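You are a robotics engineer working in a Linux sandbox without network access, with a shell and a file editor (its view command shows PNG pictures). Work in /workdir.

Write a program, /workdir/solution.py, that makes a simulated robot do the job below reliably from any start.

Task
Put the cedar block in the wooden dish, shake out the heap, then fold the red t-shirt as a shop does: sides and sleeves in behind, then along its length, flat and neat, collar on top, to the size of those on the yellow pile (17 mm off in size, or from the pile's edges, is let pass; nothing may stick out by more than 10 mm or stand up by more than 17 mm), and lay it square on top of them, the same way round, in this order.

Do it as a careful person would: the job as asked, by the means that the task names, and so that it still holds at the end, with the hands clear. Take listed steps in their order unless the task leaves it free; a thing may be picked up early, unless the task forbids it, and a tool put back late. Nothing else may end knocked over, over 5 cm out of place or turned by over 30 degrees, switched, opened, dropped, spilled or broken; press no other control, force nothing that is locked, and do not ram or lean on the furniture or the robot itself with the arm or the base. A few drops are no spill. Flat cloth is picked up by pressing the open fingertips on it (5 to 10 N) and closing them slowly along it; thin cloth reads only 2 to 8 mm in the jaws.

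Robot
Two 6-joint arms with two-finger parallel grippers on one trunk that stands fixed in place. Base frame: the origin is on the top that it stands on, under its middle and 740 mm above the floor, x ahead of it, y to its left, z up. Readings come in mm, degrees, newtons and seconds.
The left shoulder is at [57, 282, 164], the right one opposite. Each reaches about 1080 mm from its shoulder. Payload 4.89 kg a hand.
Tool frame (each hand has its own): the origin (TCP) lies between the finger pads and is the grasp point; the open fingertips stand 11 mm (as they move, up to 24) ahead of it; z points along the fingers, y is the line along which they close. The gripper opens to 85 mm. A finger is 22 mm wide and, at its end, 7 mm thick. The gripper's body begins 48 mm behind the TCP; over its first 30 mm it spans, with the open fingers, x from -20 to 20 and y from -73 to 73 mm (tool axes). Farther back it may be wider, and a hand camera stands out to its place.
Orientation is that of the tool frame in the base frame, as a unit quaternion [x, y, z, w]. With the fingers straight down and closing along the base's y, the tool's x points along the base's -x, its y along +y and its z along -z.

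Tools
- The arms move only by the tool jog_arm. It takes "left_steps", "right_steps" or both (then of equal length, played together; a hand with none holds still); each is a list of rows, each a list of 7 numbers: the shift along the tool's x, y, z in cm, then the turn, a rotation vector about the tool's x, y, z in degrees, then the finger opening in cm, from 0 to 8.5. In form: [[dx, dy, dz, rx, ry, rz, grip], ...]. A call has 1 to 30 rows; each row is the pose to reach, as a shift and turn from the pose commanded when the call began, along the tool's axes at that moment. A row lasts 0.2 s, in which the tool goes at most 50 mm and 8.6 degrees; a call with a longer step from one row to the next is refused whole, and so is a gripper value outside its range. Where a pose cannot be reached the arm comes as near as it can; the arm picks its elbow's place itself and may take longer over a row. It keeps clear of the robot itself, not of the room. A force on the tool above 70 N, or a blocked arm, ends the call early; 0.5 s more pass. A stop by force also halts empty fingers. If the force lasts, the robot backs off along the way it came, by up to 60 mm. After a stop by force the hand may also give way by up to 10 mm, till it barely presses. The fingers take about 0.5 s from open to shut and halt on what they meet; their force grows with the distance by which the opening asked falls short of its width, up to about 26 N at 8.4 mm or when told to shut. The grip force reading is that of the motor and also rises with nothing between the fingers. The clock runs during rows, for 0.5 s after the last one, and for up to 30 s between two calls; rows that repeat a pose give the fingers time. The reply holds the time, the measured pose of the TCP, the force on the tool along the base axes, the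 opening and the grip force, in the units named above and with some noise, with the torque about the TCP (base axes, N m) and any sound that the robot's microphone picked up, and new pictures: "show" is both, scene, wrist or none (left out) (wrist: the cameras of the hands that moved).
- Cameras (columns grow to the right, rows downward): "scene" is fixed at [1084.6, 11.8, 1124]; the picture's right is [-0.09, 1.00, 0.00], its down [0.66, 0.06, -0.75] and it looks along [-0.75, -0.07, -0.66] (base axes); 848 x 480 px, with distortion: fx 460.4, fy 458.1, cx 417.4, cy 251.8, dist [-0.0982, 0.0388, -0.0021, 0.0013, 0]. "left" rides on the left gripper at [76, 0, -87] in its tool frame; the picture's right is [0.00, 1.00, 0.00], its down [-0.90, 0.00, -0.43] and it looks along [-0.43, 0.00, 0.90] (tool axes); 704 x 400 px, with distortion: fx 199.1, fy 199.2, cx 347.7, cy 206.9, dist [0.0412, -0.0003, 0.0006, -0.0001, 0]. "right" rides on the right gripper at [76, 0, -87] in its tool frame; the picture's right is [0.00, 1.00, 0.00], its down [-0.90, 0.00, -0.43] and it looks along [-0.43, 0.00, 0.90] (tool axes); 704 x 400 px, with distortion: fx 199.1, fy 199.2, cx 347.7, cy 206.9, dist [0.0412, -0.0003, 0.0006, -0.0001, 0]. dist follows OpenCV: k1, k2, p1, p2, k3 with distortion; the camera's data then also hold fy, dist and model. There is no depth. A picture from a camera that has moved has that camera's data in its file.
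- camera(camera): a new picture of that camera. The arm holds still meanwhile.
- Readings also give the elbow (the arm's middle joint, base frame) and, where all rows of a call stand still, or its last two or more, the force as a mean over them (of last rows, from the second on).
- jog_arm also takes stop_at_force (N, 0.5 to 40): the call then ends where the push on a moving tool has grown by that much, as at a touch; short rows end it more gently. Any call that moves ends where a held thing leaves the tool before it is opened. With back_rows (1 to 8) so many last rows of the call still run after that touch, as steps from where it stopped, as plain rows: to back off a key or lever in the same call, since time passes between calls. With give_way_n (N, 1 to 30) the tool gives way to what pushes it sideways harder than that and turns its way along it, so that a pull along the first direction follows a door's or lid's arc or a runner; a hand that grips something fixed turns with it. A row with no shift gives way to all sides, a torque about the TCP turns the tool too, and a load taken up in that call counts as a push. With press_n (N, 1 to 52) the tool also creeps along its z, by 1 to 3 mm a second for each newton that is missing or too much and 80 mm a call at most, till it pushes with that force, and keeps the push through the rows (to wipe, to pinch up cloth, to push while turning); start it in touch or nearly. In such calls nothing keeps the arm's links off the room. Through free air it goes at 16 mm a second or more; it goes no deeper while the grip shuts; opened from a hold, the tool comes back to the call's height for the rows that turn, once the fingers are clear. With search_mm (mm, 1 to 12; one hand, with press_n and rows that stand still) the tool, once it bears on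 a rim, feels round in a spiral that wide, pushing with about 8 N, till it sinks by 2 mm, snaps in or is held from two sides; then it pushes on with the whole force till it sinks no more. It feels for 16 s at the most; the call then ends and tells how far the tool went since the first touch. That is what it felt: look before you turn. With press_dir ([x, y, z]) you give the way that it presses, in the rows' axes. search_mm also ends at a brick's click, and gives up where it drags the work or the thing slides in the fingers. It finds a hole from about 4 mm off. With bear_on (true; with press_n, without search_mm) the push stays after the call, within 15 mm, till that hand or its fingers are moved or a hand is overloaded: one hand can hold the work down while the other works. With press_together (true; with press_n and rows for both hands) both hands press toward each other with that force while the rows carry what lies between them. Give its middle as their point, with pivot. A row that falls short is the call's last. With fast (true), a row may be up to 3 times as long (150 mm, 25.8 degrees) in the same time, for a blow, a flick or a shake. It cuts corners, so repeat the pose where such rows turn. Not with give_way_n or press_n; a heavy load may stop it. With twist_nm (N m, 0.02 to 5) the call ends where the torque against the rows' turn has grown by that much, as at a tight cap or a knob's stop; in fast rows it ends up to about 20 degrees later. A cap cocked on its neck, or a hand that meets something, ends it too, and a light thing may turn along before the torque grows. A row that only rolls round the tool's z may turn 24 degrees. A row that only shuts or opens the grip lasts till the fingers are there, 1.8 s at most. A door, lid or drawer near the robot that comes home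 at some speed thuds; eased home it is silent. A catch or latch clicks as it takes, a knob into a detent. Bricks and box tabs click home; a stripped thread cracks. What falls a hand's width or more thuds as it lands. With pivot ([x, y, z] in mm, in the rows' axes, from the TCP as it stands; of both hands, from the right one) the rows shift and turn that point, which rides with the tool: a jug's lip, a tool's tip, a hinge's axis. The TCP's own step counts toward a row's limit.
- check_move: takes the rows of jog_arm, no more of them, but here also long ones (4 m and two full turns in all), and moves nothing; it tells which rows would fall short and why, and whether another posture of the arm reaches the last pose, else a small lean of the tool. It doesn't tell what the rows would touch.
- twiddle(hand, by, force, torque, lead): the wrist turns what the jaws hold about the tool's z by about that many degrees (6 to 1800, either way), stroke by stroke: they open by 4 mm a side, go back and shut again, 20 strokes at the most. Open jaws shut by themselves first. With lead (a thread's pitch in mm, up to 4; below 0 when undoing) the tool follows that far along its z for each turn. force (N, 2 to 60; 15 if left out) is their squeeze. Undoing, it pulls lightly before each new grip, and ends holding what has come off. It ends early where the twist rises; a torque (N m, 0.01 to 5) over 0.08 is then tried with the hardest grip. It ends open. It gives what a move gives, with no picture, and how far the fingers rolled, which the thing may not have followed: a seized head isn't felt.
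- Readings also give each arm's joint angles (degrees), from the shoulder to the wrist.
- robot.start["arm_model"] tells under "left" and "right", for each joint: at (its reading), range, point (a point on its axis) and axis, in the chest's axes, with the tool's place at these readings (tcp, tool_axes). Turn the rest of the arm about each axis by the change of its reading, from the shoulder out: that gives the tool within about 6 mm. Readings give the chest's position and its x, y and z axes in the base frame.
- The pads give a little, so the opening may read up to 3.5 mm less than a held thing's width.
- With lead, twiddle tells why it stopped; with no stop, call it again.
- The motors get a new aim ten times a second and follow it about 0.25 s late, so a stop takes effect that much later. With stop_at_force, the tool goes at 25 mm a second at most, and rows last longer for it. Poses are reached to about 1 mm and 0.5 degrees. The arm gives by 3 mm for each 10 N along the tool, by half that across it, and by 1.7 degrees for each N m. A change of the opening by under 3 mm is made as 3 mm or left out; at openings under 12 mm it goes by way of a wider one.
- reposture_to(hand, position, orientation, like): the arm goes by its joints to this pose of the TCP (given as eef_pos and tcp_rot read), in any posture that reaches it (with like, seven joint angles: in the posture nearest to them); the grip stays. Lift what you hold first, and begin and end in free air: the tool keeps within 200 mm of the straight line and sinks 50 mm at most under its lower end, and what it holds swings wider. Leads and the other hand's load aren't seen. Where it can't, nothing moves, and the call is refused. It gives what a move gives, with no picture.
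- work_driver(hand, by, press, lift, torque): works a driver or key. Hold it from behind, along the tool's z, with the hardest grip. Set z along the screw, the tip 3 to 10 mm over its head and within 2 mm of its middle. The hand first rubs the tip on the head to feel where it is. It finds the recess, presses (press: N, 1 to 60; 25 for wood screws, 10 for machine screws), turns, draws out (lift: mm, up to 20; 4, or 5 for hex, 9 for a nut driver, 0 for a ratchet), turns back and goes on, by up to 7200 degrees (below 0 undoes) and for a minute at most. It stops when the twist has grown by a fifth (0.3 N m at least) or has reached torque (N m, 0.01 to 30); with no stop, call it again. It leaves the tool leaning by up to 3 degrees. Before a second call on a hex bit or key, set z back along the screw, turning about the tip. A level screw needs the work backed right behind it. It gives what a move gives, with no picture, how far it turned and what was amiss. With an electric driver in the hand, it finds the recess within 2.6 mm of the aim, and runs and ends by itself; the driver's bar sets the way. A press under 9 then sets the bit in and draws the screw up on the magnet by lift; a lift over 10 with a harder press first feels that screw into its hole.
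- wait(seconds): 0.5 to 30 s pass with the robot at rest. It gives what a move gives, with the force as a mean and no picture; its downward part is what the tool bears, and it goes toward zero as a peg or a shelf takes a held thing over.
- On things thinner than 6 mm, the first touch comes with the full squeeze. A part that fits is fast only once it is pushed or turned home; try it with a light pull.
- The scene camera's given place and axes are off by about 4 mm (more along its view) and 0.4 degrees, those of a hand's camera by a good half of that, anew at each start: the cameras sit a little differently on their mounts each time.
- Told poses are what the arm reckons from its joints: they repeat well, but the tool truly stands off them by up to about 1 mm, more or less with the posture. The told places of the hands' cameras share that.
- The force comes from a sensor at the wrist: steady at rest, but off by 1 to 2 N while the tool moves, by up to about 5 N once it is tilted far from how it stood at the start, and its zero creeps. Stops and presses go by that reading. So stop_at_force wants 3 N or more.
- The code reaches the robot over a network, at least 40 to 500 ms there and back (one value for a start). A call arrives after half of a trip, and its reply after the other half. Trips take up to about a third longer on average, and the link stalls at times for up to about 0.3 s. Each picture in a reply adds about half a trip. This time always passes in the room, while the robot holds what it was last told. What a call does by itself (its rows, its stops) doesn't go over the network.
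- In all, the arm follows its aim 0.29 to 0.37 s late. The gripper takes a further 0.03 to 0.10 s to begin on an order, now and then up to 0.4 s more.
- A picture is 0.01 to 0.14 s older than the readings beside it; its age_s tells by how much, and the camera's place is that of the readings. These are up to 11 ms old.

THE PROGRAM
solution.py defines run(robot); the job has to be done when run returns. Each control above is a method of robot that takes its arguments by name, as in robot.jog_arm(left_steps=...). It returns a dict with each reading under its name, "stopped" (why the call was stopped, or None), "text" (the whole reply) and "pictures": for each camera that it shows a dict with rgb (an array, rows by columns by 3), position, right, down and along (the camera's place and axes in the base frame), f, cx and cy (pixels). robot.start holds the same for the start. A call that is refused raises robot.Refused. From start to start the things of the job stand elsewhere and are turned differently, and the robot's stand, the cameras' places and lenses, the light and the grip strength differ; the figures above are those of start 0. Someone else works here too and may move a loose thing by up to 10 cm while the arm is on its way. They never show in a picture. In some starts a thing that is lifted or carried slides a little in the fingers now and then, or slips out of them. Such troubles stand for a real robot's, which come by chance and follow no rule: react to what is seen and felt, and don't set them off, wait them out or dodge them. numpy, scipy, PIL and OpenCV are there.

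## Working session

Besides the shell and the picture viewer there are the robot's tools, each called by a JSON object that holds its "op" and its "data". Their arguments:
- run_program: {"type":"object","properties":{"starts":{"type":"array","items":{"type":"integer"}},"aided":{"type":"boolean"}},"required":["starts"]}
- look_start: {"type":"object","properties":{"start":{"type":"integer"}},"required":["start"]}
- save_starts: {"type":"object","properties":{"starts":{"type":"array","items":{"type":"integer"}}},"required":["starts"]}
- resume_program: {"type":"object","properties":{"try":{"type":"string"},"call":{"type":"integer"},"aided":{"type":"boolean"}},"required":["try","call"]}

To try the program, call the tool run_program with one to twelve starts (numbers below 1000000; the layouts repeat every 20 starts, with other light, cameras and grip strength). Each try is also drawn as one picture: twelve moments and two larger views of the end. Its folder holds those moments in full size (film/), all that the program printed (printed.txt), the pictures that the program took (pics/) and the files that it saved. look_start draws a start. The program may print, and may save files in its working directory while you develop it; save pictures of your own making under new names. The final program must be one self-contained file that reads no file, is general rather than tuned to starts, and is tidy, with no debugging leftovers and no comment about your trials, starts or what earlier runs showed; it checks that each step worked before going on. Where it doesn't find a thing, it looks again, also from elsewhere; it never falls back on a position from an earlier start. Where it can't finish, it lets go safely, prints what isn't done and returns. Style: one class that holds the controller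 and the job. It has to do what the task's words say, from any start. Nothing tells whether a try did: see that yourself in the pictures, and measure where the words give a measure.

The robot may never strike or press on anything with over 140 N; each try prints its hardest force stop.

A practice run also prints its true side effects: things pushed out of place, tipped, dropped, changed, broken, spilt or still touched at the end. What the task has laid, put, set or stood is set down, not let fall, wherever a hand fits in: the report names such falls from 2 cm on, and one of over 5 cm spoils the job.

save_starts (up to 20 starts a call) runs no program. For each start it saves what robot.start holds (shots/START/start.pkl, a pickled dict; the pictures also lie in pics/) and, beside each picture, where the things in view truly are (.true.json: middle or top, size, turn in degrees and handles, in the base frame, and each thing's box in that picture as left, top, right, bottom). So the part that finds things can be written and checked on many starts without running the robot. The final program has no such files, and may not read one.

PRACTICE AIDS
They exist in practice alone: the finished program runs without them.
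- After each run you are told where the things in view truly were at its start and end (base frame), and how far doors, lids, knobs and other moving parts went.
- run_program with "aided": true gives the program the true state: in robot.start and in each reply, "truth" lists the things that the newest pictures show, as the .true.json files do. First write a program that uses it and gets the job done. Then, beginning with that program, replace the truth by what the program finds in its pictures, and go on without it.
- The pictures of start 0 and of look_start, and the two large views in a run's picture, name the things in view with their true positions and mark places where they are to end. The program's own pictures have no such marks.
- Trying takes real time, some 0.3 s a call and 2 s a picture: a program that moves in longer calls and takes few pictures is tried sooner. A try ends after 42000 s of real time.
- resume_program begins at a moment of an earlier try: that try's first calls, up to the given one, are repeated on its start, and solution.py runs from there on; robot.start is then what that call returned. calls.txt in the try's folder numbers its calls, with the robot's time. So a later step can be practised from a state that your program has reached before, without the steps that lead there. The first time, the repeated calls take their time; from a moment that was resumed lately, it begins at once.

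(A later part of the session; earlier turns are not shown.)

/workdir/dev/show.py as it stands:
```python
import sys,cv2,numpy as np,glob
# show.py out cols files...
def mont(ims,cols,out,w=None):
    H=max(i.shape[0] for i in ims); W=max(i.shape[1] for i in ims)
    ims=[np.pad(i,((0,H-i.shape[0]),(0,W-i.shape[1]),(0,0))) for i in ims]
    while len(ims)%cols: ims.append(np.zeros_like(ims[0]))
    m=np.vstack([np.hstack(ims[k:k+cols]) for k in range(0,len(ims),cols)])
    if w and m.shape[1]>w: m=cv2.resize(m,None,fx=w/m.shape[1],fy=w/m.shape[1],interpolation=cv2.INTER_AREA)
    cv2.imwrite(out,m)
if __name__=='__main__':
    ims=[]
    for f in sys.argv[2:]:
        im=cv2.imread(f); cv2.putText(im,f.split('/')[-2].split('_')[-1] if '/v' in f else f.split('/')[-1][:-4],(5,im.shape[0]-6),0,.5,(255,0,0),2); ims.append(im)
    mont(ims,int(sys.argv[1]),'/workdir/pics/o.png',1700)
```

```bash
cd /workdir; cut -c1-230 runs/044_start185/log.txt | head -70; echo; cut -c1-230 runs/044_start195/log.txt
```

```text
  5     3     5 find_dish {'middle': [544, -510], 'angle': 28.1, 'size': [165, 120]}
  5     3     5 find_pile {'middle': [477, 231], 'angle': 182.3, 'size': [221, 183]}
  5     3     5 edge 656.0
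  5     3     5 == take_block
  7     7     9 find_block {'middle': [490, 231], 'angle': 107.4, 'size': [64, 34], 'floor': np.int64(42)}
  9    11    12 find_block {'middle': [489, 235], 'angle': 107.5, 'size': [67, 34], 'floor': np.int64(42)}
 14    20    23 find_dish {'middle': [548, -511], 'angle': 27.8, 'size': [165, 118]}
 15    20    25   TEXT heard: thud
 15    20    25   TEXT stopped in row 5 (right hand): the held thing left the tool; the commanded pose is now the measured one
 15    22    25 setback: stopped in row 5 (right hand): the held thing left the tool; the commanded pose is now the measured one
 19    27    30 find_dish {'middle': [548, -512], 'angle': 27.6, 'size': [165, 114]}
 20    27    31 find_block {'middle': [543, -391], 'angle': 25.6, 'size': [64, 37], 'floor': np.int64(0)}
 22    29    33 find_pile {'middle': [479, 231], 'angle': 183.5, 'size': [218, 180]}
 22    29    33 == take_block
 24    31    36 find_block {'middle': [542, -388], 'angle': 26.6, 'size': [63, 32], 'floor': np.int64(0)}
 26    34    38 find_block {'middle': [539, -390], 'angle': 24.4, 'size': [65, 33], 'floor': np.int64(0)}
 31    40    46 find_dish {'middle': [549, -511], 'angle': 27.5, 'size': [164, 119]}
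 33    46    52 release l[520, 570, 280, 0, 0, 0] o=85.2 F[0, 0, 0] r[549, -511, 8, 28, 0, 0] o=34.8 F[0, 0, 0]
 36    49    56 find_dish {'middle': [547, -512], 'angle': 26.6, 'size': [164, 114]}
 37    49    57 find_block {'middle': [553, -510], 'angle': 26.6, 'size': [73, 42], 'floor': np.int64(6)}
 39    52    60 find_pile {'middle': [478, 232], 'angle': 183.5, 'size': [220, 182]}
 41    54    62 cloth top0.27 hem0.00 ov0.22 w29 UP CUT {'lies_open': 0.2, 'top_z': 106, 'own_corners': [[232, 208, 2], [174, 201, 2], [127, 299, 1], [222, 130, 1]], 'neck': [64, 208, 2]}
 43    56    65 cloth top0.00 hem0.39 ov0.24 w34 dn whole {'lies_open': 0.2, 'top_z': 106, 'own_corners': [[232, 208, 2], [174, 201, 2], [127, 299, 1], [222, 130, 1]], 'neck': [64, 208, 2]}
 43    56    65 == draw_out
 45    68   277 pinched l[520, 570, 280, 0, 0, 0] o=85.2 F[0, 0, 0] r[226, 128, 0, 0, 0, 0] o=4.8 F[2, 2, 13]
 47    75   384 hung [450, -130, 490, 90, 0] l[520, 570, 280, 0, 0, 0] o=85.2 F[0, 0, 0] r[450, -130, 490, 0, 0, 0] o=2.4 F[0, 0, 0]
 47    75   385 lay at [141, -120, 96]
 49    83   530 release l[520, 570, 280, 0, 0, 0] o=85.2 F[0, 0, 0] r[141, -120, 7, 0, 8, 8] o=2.4 F[1, 0, 2]
 52    88   560 cloth top0.43 hem0.37 ov0.44 w28 dn whole {'lies_open': 0.38, 'top_z': 42, 'own_corners': [[359, -91, 2], [587, -87, 6], [563, -102, 1], [135, -143, 1]], 'neck': [345, -44, 2]}
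 52    88   560 == open_up
 55   104   761 pinched l[132, -122, 0, 4, 0, 0] o=4.8 F[-1, 0, 4] r[568, -92, 0, 184, 0, 0] o=4.4 F[1, -1, 8]
 58   114  1018 hung [450, -100, 470, 90, 508] l[450, 154, 470, -90, 0, 0] o=4.0 F[0, -2, 0] r[450, -354, 470, 90, 0, 0] o=2.4 F[0, 1, 0]
 58   114  1019 lay at [235, -260, 114]
 60   121  1176 release l[132, -28, 7, -66, 0, 0] o=4.4 F[0, -1, 1] r[338, -492, 7, 114, 0, 0] o=2.4 F[0, 2, 0]
 63   128  1218 cloth top0.84 hem0.39 ov0.79 w33 UP whole {'lies_open': 0.66, 'top_z': 29, 'own_corners': [[387, -226, 2], [334, -510, 7], [538, -241, 9], [142, -25, 14]], 'neck': [360, -60, 2]}
 63   128  1218 == relay
 66   144  1407 pinched l[452, -154, 0, -206, 0, 0] o=4.8 F[-1, 1, 4] r[252, -56, 0, -26, -11, 5] o=4.0 F[-1, -1, 6]
 68   154  1623 hung [450, -100, 440, 90, 236] l[450, 18, 440, -90, 0, 0] o=3.2 F[0, -1, 0] r[450, -218, 440, 90, 0, 0] o=2.8 F[0, 1, 0]
 68   154  1623 lay at [177, -38, 90]
 70   161  1742 release l[177, 80, 7, -90, 0, 0] o=3.2 F[0, -1, 0] r[177, -156, 7, 90, 8, 8] o=2.8 F[1, 1, 4]
 73   169  1763 cloth top0.74 hem0.98 ov0.94 w12 UP whole {'lies_open': 0.88, 'top_z': 33, 'own_corners': [[554, -171, 2], [549, 132, 10], [243, 180, 8], [252, -191, 6]], 'neck': [141, -52, 2]}
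 73   169  1763 == first_side
 76   176  2002   TEXT stopped in row 11 (left hand): the force on the tool passed its limit at 78 N (the readings are from after the stop); the commanded pose is now the measured one
 76   185  2002 setback: stopped in row 11 (left hand): the force on the tool passed its limit at 78 N (the readings are from after the stop); the commanded pose is now the measured one
 79   192  2056 cloth top0.70 hem0.92 ov0.89 w27 UP whole {'lies_open': 0.71, 'top_z': 25, 'own_corners': [[547, -120, 2], [535, 82, 2], [210, 127, 3], [247, -171, 5]], 'neck': [133, -2, 2]}
 79   192  2056 == relay
 82   207  2265 pinched l[218, -184, 0, 14, 0, 0] o=4.8 F[1, -1, 5] r[530, -108, 0, 164, 0, 0] o=2.8 F[-1, -1, 5]
 85   217  2478 hung [449, -100, 470, 90, 355] l[449, 78, 470, -90, 0, 0] o=4.0 F[0, -2, 0] r[448, -278, 470, 60, 0, 0] o=2.8 F[0, 1, 0]
 85   217  2478 lay at [188, -307, 120]
 87   226  2647 release l[99, -153, 7, -60, 0, 8] o=4.0 F[1, -1, 1] r[277, -461, 7, 90, 14, 0] o=2.8 F[0, 1, 0]
 90   232  2678 cloth top0.84 hem0.97 ov0.95 w16 UP CUT {'lies_open': 0.95, 'top_z': 27, 'own_corners': [[255, -466, 2], [544, -363, 12], [511, -27, 9], [104, -181, 2]], 'neck': [252, -26, 2]}
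 92   234  2680 cloth top0.84 hem0.97 ov0.95 w17 UP whole {'lies_open': 0.95, 'top_z': 27, 'own_corners': [[255, -466, 2], [544, -363, 12], [511, -27, 9], [104, -181, 2]], 'neck': [252, -26, 2]}
 92   234  2680 == relay
 95   250  2859 pinched l[380, -20, 0, -160, 0, 0] o=4.8 F[0, 0, 4] r[140, -108, 0, 20, 11, 4] o=2.0 F[-1, 1, 6]
 97   258  3026 hung [450, -100, 440, 90, 262] l[450, 31, 440, -90, 0, 0] o=4.0 F[0, -1, 0] r[450, -231, 440, 90, 0, 0] o=2.0 F[0, 0, 0]
 97   258  3027 lay at [189, -74, 96]
 99   266  3178 release l[175, 56, 7, -84, 0, 0] o=4.4 F[1, -1, 0] r[203, -204, 7, 96, 16, 0] o=2.0 F[1, 0, 1]
102   273  3205 cloth top0.81 hem0.99 ov0.97 w14 UP whole {'lies_open': 0.95, 'top_z': 21, 'own_corners': [[573, -182, 2], [546, 128, 13], [213, 176, 5], [268, -289, 9]], 'neck': [150, -69, 2]}
102   273  3205 == first_side
105   289  3404 pinched l[173, 36, 0, 4, 0, 0] o=4.8 F[0, 0, 3] r[534, 63, 0, 184, 0, 0] o=4.0 F[0, 1, 7]
107   297  3548 hung [450, -100, 380, 90, 369] l[450, 84, 380, -90, 0, 0] o=4.4 F[0, -1, -1] r[450, -284, 380, 90, 0, 0] o=4.0 F[0, 0, 0]
107   297  3549 lay at [247, -144, 102]
109   305  3671 release l[209, 36, 7, -78, 0, 0] o=4.4 F[0, -1, 0] r[285, -324, 7, 102, 8, 0] o=4.0 F[1, 0, 1]
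112   310  3695 work one side in dn {'middle': [359, -109], 'angle': 100.8, 'size': [438, 254]} R [-118, -120, -122, -126, -169, -199, -188, -96] L [127, 127, 127, 127, 127, 126, 129, 130]  {'lies_open': 0.77, 'top_z': 19, 'own_co
112   310  3695 == second_side
114   318  3734 pinched l[513, 28, 0, -79, 0, 0] o=2.8 F[1, 0, 4] r[491, -289, 0, 101, 0, 0] o=2.4 F[1, 1, 6]
115   322  3801 release l[289, -15, 12, -79, 0, 0] o=2.8 F[0, -1, 1] r[396, -307, 9, 101, 0, 0] o=2.4 F[0, 0, 1]
118   329  3848 work strip dn {'middle': [322, -118], 'angle': 101.1, 'size': [439, 180]} R [-87, -90, -92, -92, -91, -90, -88, -87] L [90, 89, 90, 91, 90, 88, 91, 93]  {'lies_open': 0.52, 'top_z': 23, 'own_corners': [[384, -321, 
124   334  3855 STEREO strip 23.0 [4, 12, 18, 20]
129   354  4061 tapforce [-2, -1, 8]

  5     4     5 find_dish {'middle': [400, -534], 'angle': 180.0, 'size': [166, 118]}
  5     4     5 find_pile {'middle': [338, 198], 'angle': 187.6, 'size': [224, 186]}
  5     4     5 edge 524.0
  5     4     5 == take_block
  7     8     9 find_block {'middle': [348, 200], 'angle': 111.8, 'size': [64, 34], 'floor': np.int64(42)}
  9    12    13 find_block {'middle': [343, 203], 'angle': 112.4, 'size': [67, 34], 'floor': np.int64(42)}
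 14    21    24 find_dish {'middle': [404, -535], 'angle': 180.0, 'size': [162, 116]}
 16    27    31 release l[520, 570, 280, 0, 0, 0] o=85.3 F[0, 0, 0] r[409, -535, 7, 0, 0, 0] o=34.9 F[1, 0, 0]
 19    31    35 find_dish {'middle': [404, -537], 'angle': 180.0, 'size': [162, 112]}
 20    31    36 find_block {'middle': [412, -537], 'angle': 180.0, 'size': [70, 44], 'floor': np.int64(6)}
 22    33    39 find_pile {'middle': [335, 197], 'angle': 188.7, 'size': [221, 182]}
 24    35    41 cloth top0.56 hem0.00 ov0.20 w19 UP CUT {'lies_open': 0.21, 'top_z': 106, 'own_corners': [[71, 220, 2], [17, 198, 1], [-54, 281, 1], [82, 142, 1]], 'neck': [-92, 175, 2]}
 26    37    44 cloth top0.50 hem0.00 ov0.29 w18 dn whole {'lies_open': 0.21, 'top_z': 106, 'own_corners': [[71, 220, 2], [17, 198, 1], [-54, 281, 1], [82, 142, 1]], 'neck': [-92, 175, 2]}
 26    37    44 == draw_out
 28    49   270 pinched l[520, 570, 280, 0, 0, 0] o=85.3 F[0, 0, -1] r[88, 142, 0, 0, 0, 0] o=3.6 F[1, 3, 14]
 30    57   385 hung [394, -130, 490, 90, 0] l[520, 570, 280, 0, 0, 0] o=85.3 F[0, 0, 0] r[394, -130, 490, 0, 0, 0] o=3.2 F[0, 0, -1]
 30    57   385 lay at [95, -50, 78]
 32    65   522 release l[520, 570, 280, 0, 0, 0] o=85.3 F[0, 0, 0] r[95, -50, 7, 0, 6, -6] o=3.2 F[2, -1, 5]
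 35    70   560 cloth top0.50 hem0.37 ov0.54 w42 dn whole {'lies_open': 0.38, 'top_z': 49, 'own_corners': [[311, -169, 23], [435, -58, 2], [426, -132, 1], [86, -59, 22]], 'neck': [256, -115, 2]}
 35    70   560 == open_up
 38    86   893 pinched l[442, -130, 0, -195, 0, 0] o=2.0 F[0, 2, 4] r[108, -40, 0, -15, 12, -3] o=6.9 F[0, -2, 12]
 42   100  1260 hung [394, -99, 469, 90, 400] l[393, 100, 469, -90, 0, 0] o=2.0 F[0, -2, 0] r[394, -299, 469, 90, 0, 0] o=6.0 F[0, 2, 0]
 42   100  1261 lay at [188, -307, 138]
 44   109  1493 release l[39, -173, 7, -42, 8, 8] o=1.5 F[2, -1, 0] r[337, -441, 7, 138, 0, 0] o=6.4 F[0, 2, 5]
 47   117  1571 cloth top0.53 hem0.56 ov0.72 w42 dn whole {'lies_open': 0.56, 'top_z': 44, 'own_corners': [[241, -250, 21], [117, -185, 8], [345, -95, 2], [359, -442, 21]], 'neck': [453, -265, 17]}
 47   117  1571 == open_up
 49   130  1774 pinched l[344, -106, 0, -95, 0, 0] o=4.3 F[0, -1, 3] r[316, -434, 0, 115, 5, -11] o=6.4 F[2, 0, 12]
 52   139  2057 hung [394, -100, 469, 90, 379] l[394, 90, 469, -90, 0, 0] o=4.3 F[0, -1, -1] r[393, -290, 469, 120, 0, 0] o=6.4 F[0, 0, 0]
 52   139  2058 lay at [188, -295, 138]
 54   149  2350 release l[53, -71, 7, -54, 30, -16] o=4.1 F[2, 1, 0] r[277, -379, 7, 156, 14, 8] o=6.0 F[1, 2, 5]
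 58   157  2400 cloth top0.00 hem0.81 ov0.60 w21 dn whole {'lies_open': 0.54, 'top_z': 43, 'own_corners': [[432, -325, 2], [342, -50, 21], [48, -75, 14], [311, -372, 18]], 'neck': [270, -161, 7]}
 58   157  2400 == relay
 60   170  2605 pinched l[344, -68, 0, -73, 0, 0] o=4.1 F[-1, 1, 4] r[420, -324, 0, 107, 0, 0] o=4.8 F[-1, 1, 10]
 62   177  2722 hung [394, -100, 440, 90, 273] l[394, 37, 440, -90, 0, 0] o=4.1 F[0, 0, 0] r[394, -237, 440, 90, 0, 0] o=4.3 F[0, 0, 0]
 62   177  2723 lay at [107, -50, 78]
 64   186  2885 release l[135, 84, 7, -102, 0, 0] o=4.3 F[0, 0, 1] r[79, -184, 7, 78, 24, 16] o=4.3 F[1, 0, 1]
 67   194  2935 cloth top0.80 hem0.97 ov0.91 w11 dn whole {'lies_open': 0.88, 'top_z': 33, 'own_corners': [[52, -179, 11], [104, 103, 8], [468, 44, 10], [372, -302, 5]], 'neck': [495, -102, 2]}
 67   194  2936 == relay
 69   207  3167 pinched l[462, 2, 0, -100, 0, 0] o=3.2 F[-1, 0, 4] r[424, -224, 0, 80, 0, 0] o=2.8 F[1, 1, 6]
 71   213  3290 hung [394, -100, 440, 90, 236] l[394, 18, 440, -90, 0, 0] o=3.2 F[0, 0, 0] r[394, -218, 440, 90, 0, 0] o=2.8 F[1, 0, 0]
 71   213  3290 lay at [95, -85, 78]
 73   222  3455 release l[120, 30, 7, -102, 6, 0] o=3.2 F[2, 0, 2] r[70, -200, 7, 78, 10, 24] o=2.8 F[1, 0, 1]
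 76   229  3495 cloth top0.46 hem0.98 ov0.91 w18 UP whole {'lies_open': 0.82, 'top_z': 49, 'own_corners': [[425, -283, 10], [476, -18, 11], [232, 42, 1], [115, -293, 10]], 'neck': [118, -70, 13]}
 76   229  3495 == relay
 79   244  3656 pinched l[174, 50, 0, -13, 0, 0] o=5.6 F[1, -1, 8] r[466, -16, 0, 167, 0, 0] o=4.3 F[-1, -1, 8]
 81   251  3747 setback: the cloth is not in the left hand
 85   260  3858 hung [394, -130, 490, 90, 0] l[520, 570, 280, 0, 0, 0] o=85.3 F[0, -1, -1] r[394, -130, 490, 90, 0, 0] o=2.8 F[0, 0, -1]
 85   260  3859 lay at [83, -38, 78]
 87   269  3990 release l[520, 570, 280, 0, 0, 0] o=85.3 F[0, 0, -1] r[83, -38, 7, 90, 22, -14] o=2.8 F[1, 0, 1]
 90   276  4013 cloth top0.14 hem0.70 ov0.67 w46 dn whole {'lies_open': 0.53, 'top_z': 29, 'own_corners': [[341, -85, 18], [68, -39, 16], [344, -92, 1], [533, -167, -10]], 'neck': [505, -15, 2]}
 90   276  4013 == relay
 92   284  4075 pinched l[516, 14, 0, -90, 0, 0] o=3.2 F[-3, 1, 9] r[516, -168, 0, 90, 0, 0] o=2.8 F[0, 0, 6]
 94   291  4162 hung [394, -100, 440, 90, 207] l[394, 4, 440, -90, 0, 0] o=3.2 F[0, -4, -1] r[394, -204, 440, 90, 0, 0] o=2.8 F[1, 4, 0]
 94   291  4163 lay at [118, -62, 78]
 96   299  4279 release l[140, 39, 7, -102, 0, 0] o=3.2 F[-1, -3, 0] r[96, -163, 7, 78, 8, 16] o=2.8 F[2, 3, 1]
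 99   307  4313 cloth top0.66 hem0.54 ov0.84 w29 UP whole {'lies_open': 0.78, 'top_z': 42, 'own_corners': [[367, -208, 3], [543, -102, -24], [445, 59, 1], [94, -147, 15]], 'neck': [184, 82, 2]}
 99   307  4313 == open_up
102   323  4442 pinched l[516, -128, 0, -206, 0, 0] o=2.0 F[1, 1, 4] r[146, 56, 0, -26, 0, 0] o=2.4 F[0, 0, 4]
106   336  4620 hung [393, -100, 470, 90, 471] l[394, 135, 470, -90, 0, 0] o=2.0 F[1, 0, -1] r[392, -336, 470, 90, 0, 0] o=2.0 F[0, 1, 0]
106   336  4621 lay at [176, -272, 120]
108   345  4740 release l[58, -68, 7, -60, 22, -16] o=2.0 F[1, 1, 0] r[294, -476, 7, 120, 8, 0] o=2.0 F[0, 1, 0]
111   352  4767 cloth top0.39 hem0.68 ov0.70 w27 dn whole {'lies_open': 0.61, 'top_z': 26, 'own_corners': [[315, -63, 5], [94, -62, 2], [354, -195, 1], [438, -347, 7]], 'neck': [305, -449, 2]}
111   352  4767 == open_up
114   368  4933 pinched l[350, -84, 0, -180, 0, 0] o=3.2 F[-1, 0, 4] r[68, -82, 0, 0, 12, 0] o=4.1 F[1, 1, 2]
117   379  5173 hung [394, -99, 470, 90, 299] l[393, 51, 470, -90, 0, 0] o=3.2 F[0, -1, -1] r[395, -248, 470, 90, 0, 0] o=3.6 F[0, 1, 0]
117   379  5173 lay at [83, -50, 78]
119   388  5299 release l[114, 96, 7, -102, 0, 0] o=3.2 F[-1, -1, 0] r[52, -196, 7, 78, 32, 16] o=3.6 F[1, 1, 1]
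122   394  5330 cloth top0.76 hem0.97 ov0.86 w17 UP whole {'lies_open': 0.78, 'top_z': 51, 'own_corners': [[57, 35, 5], [23, -183, 2], [317, -254, 2], [410, 15, 23]], 'neck': [451, -106, 2]}
122   394  5330 == relay
125   410  5441 pinched l[388, 16, 0, -189, 12, -2] o=4.8 F[1, 0, 7] r[78, 66, 0, 21, 22, 9] o=2.8 F[2, -2, 9]
128   421  5572 hung [395, -101, 468, 90, 329] l[395, 64, 468, -90, 0, 0] o=4.1 F[0, 0, 0] r[394, -265, 468, 120, 0, 0] o=2.4 F[0, 2, 0]
128   421  5572 lay at [165, -272, 120]
130   430  5671 release l[83, -130, 7, -60, 6, 6] o=4.1 F[1, 0, 2] r[247, -414, 7, 150, 16, 8] o=2.4 F[0, 1, 0]
134   438  5695 cloth top0.89 hem0.95 ov0.90 w18 UP whole {'lies_open': 0.83, 'top_z': 40, 'own_corners': [[264, -416, 5], [477, -319, 2], [394, -28, 1], [67, -109, 22]], 'neck': [174, -13, 2]}
134   438  5695 == relay
137   450  5760 pinched l[318, -6, 0, -156, 0, 0] o=4.1 F[0, -1, 6] r[98, -104, 0, 24, 0, 0] o=4.8 F[1, 0, 6]
139   458  5876 hung [394, -100, 440, 90, 247] l[394, 23, 440, -90, 0, 0] o=4.1 F[0, -1, -1] r[394, -223, 440, 90, 0, 0] o=4.1 F[1, 0, 0]
139   458  5876 lay at [118, -73, 90]
141   466  5966 release l[118, 50, 7, -90, 0, 6] o=4.1 F[-1, 0, 0] r[118, -196, 7, 90, 8, 24] o=4.1 F[3, 0, 6]
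144   473  5985 cloth top0.79 hem0.95 ov0.89 w17 UP whole {'lies_open': 0.8, 'top_z': 36, 'own_corners': [[466, -195, 5], [467, 47, 2], [167, 23, 1], [117, -229, 33]], 'neck': [70, -88, 2]}
144   473  5985 == relay
147   489  6088 pinched l[156, 68, 0, -2, 0, 0] o=4.3 F[0, -1, 10] r[436, 58, 0, 178, 0, 0] o=4.1 F[0, -1, 7]
150   498  6202 hung [394, -99, 470, 90, 293] l[393, 47, 470, -90, 0, 0] o=4.1 F[0, 0, 0] r[394, -246, 470, 90, 0, 0] o=2.4 F[1, 1, 0]
150   498  6203 lay at [165, -272, 126]
152   507  6314 release l[79, -153, 7, -54, 6, 8] o=4.1 F[0, 0, 0] r[251, -391, 7, 126, 16, -6] o=2.4 F[0, 1, 1]
153   509  6336 Traceback (most recent call last):
  File "solution.py", line 1450, in run
    try: experiment(J); builtins.print('ok',round(J.reply['time_s']),round(time.time()-_t0))
         ~~~~~~~~~~^^^
  File "solution.py", line 1492, in experiment
    try: J.fold_and_stack(); break
         ~~~~~~~~~~~~~~~~^^
  File "solution.py", line 1314, in fold_and_stack
    self.first_side(self.shake_out())
                    ~~~~~~~~~~~~~~^^
  File "solution.py", line 1143, in shake_out
    shirt = self.see_shirt()
  File "solution.py", line 1409, in g
    if before: before(J,*a,**k)
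               ~~~~~~^^^^^^^^^^
  File "solution.py", line 1461, in _time
    if J.reply['time_s']>470: raise Stop('time')
                              ^^^^^^^^^^^^^^^^^^
<run_path>.Stop: time
```

View /workdir/pics/o.png

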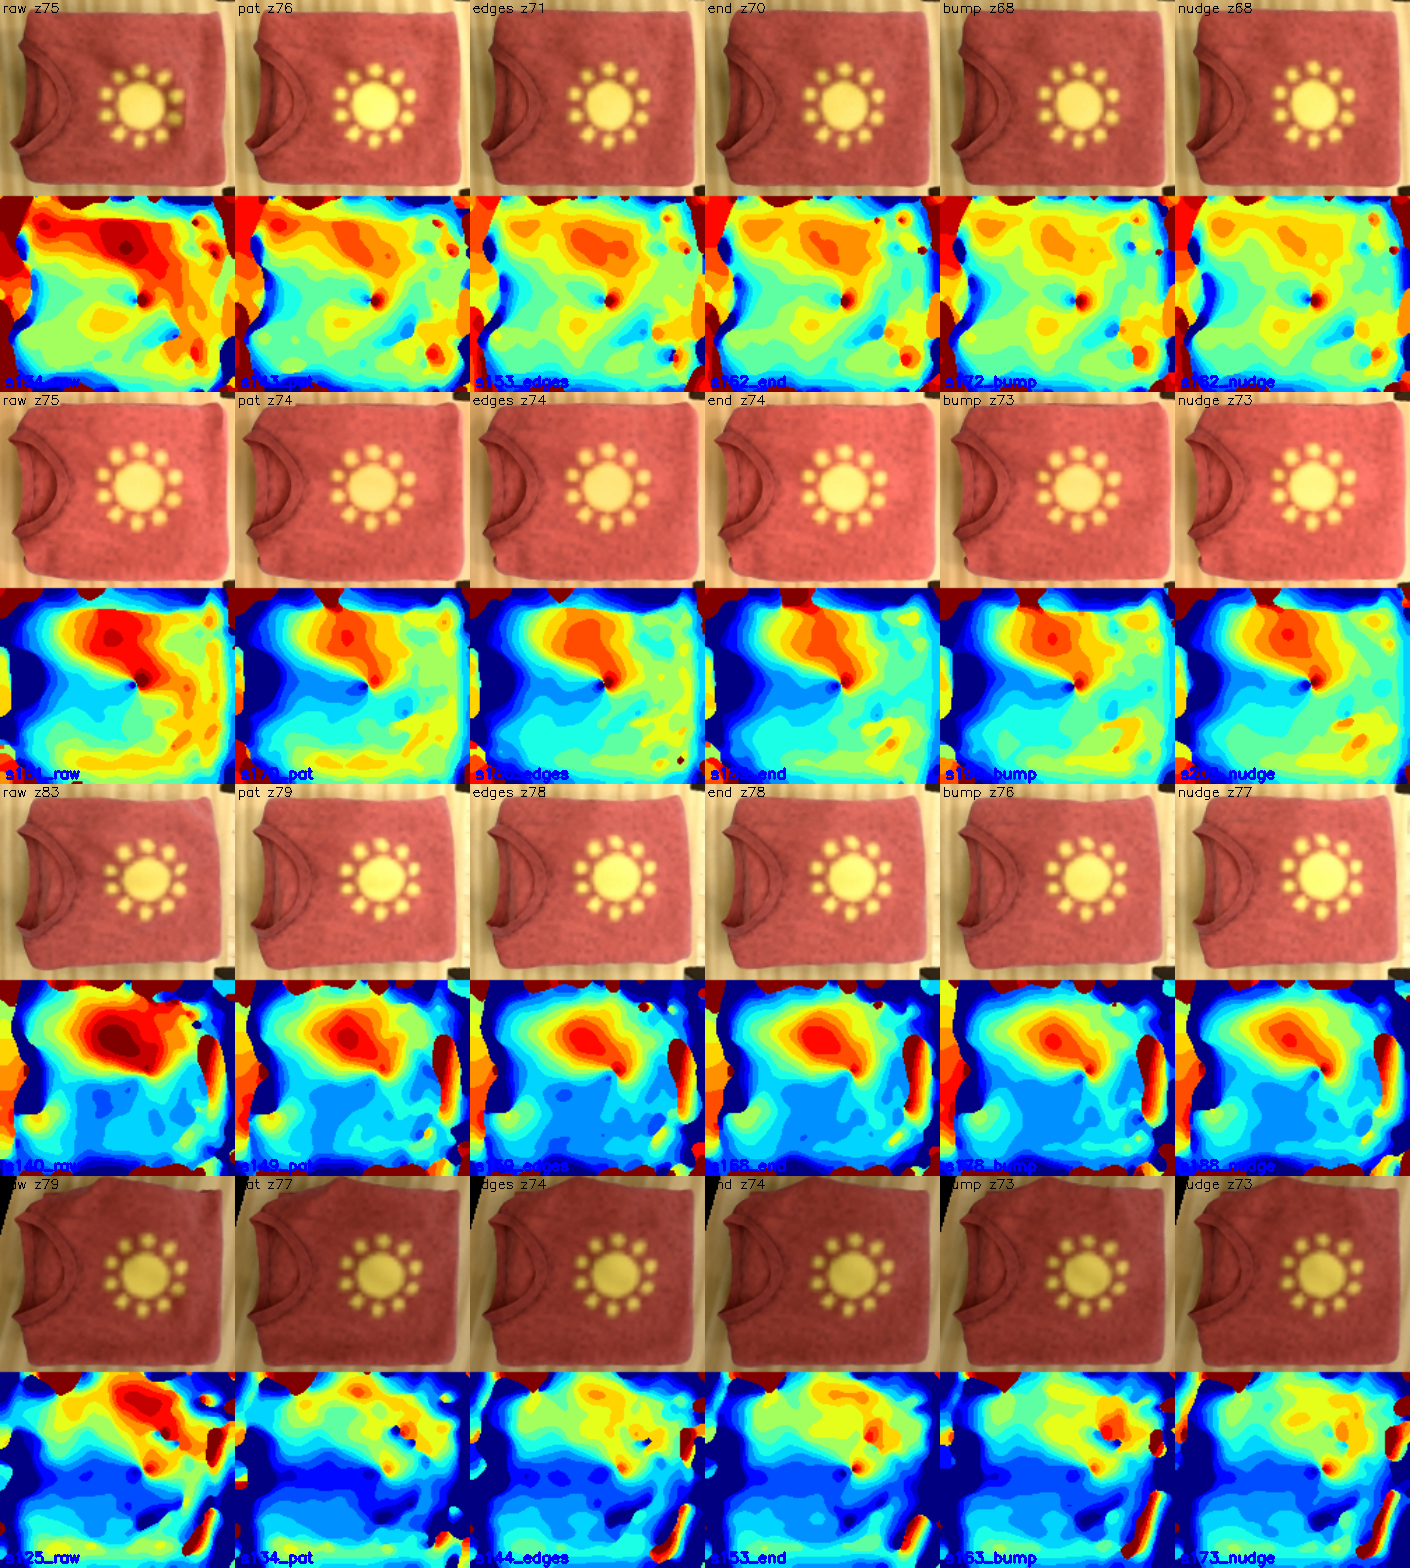

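```bash
cd /workdir; sed -n 74,80p runs/044_start185/calls.txt | cut -c1-1500; ls runs/044_start185; cat dev/lib.py | head -40
```

```text
74 172.6 s jog_arm
75 176.1 s jog_arm
76 184.8 s jog_arm
77 188.7 s jog_arm
78 192.2 s jog_arm
79 192.3 s camera
80 196.0 s jog_arm
calls.txt
film
film.png
log.txt
pics
printed.txt
s124_strip.png
s135_strip_pat.png
s161_raw.png
s170_pat.png
s180_edges.png
s189_end.png
s199_bump.png
s209_nudge.png
solution.py
v043_draw_out.jpg
v052_open_up.jpg
v063_relay.jpg
v073_first_side.jpg
v079_relay.jpg
v092_relay.jpg
v102_first_side.jpg
v112_work.jpg
v118_work.jpg
v137_work.jpg
v145_work.jpg
v155_work.jpg
v201_work.jpg
v211_work.jpg
import sys,time,json,pickle,glob,os; sys.path.insert(0,'/workdir/dev')
for _f in sorted(glob.glob('/workdir/src/[a-c]_*.py')): exec(compile(open(_f).read(),_f,'exec'))
exec(open('/workdir/dev/draw.py').read())
from show import mont
def load(p):
    c=json.load(open(p[:-4]+'.json')); c['rgb']=cv2.imread(p)[...,::-1].copy()
    for k in('position','right','down','along'): c[k]=np.array(c[k],float)
    return c
def pic_of(r,call):
    d=f'/workdir/runs/{r[:3]}_start{r[4:]}'
    calls=[int(l.split()[0]) for l in open(d+'/calls.txt') if l.strip().endswith('camera')]
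    fs=[f for f in sorted(glob.glob(d+'/pics/*.png')) if '/000_' not in f]
    return load(fs[calls.index(call)-len(calls)])
```

```bash
cd /workdir; python3 dev/show.py 4 $(for s in 182 185 187 193 181 189; do ls runs/044_start$s/s*_strip.png runs/044_start$s/s*_strip_pat.png; done; for s in 197 183 184 192; do ls runs/044_start$s/s*_strip.png; done)
```

```text
(no output)
```

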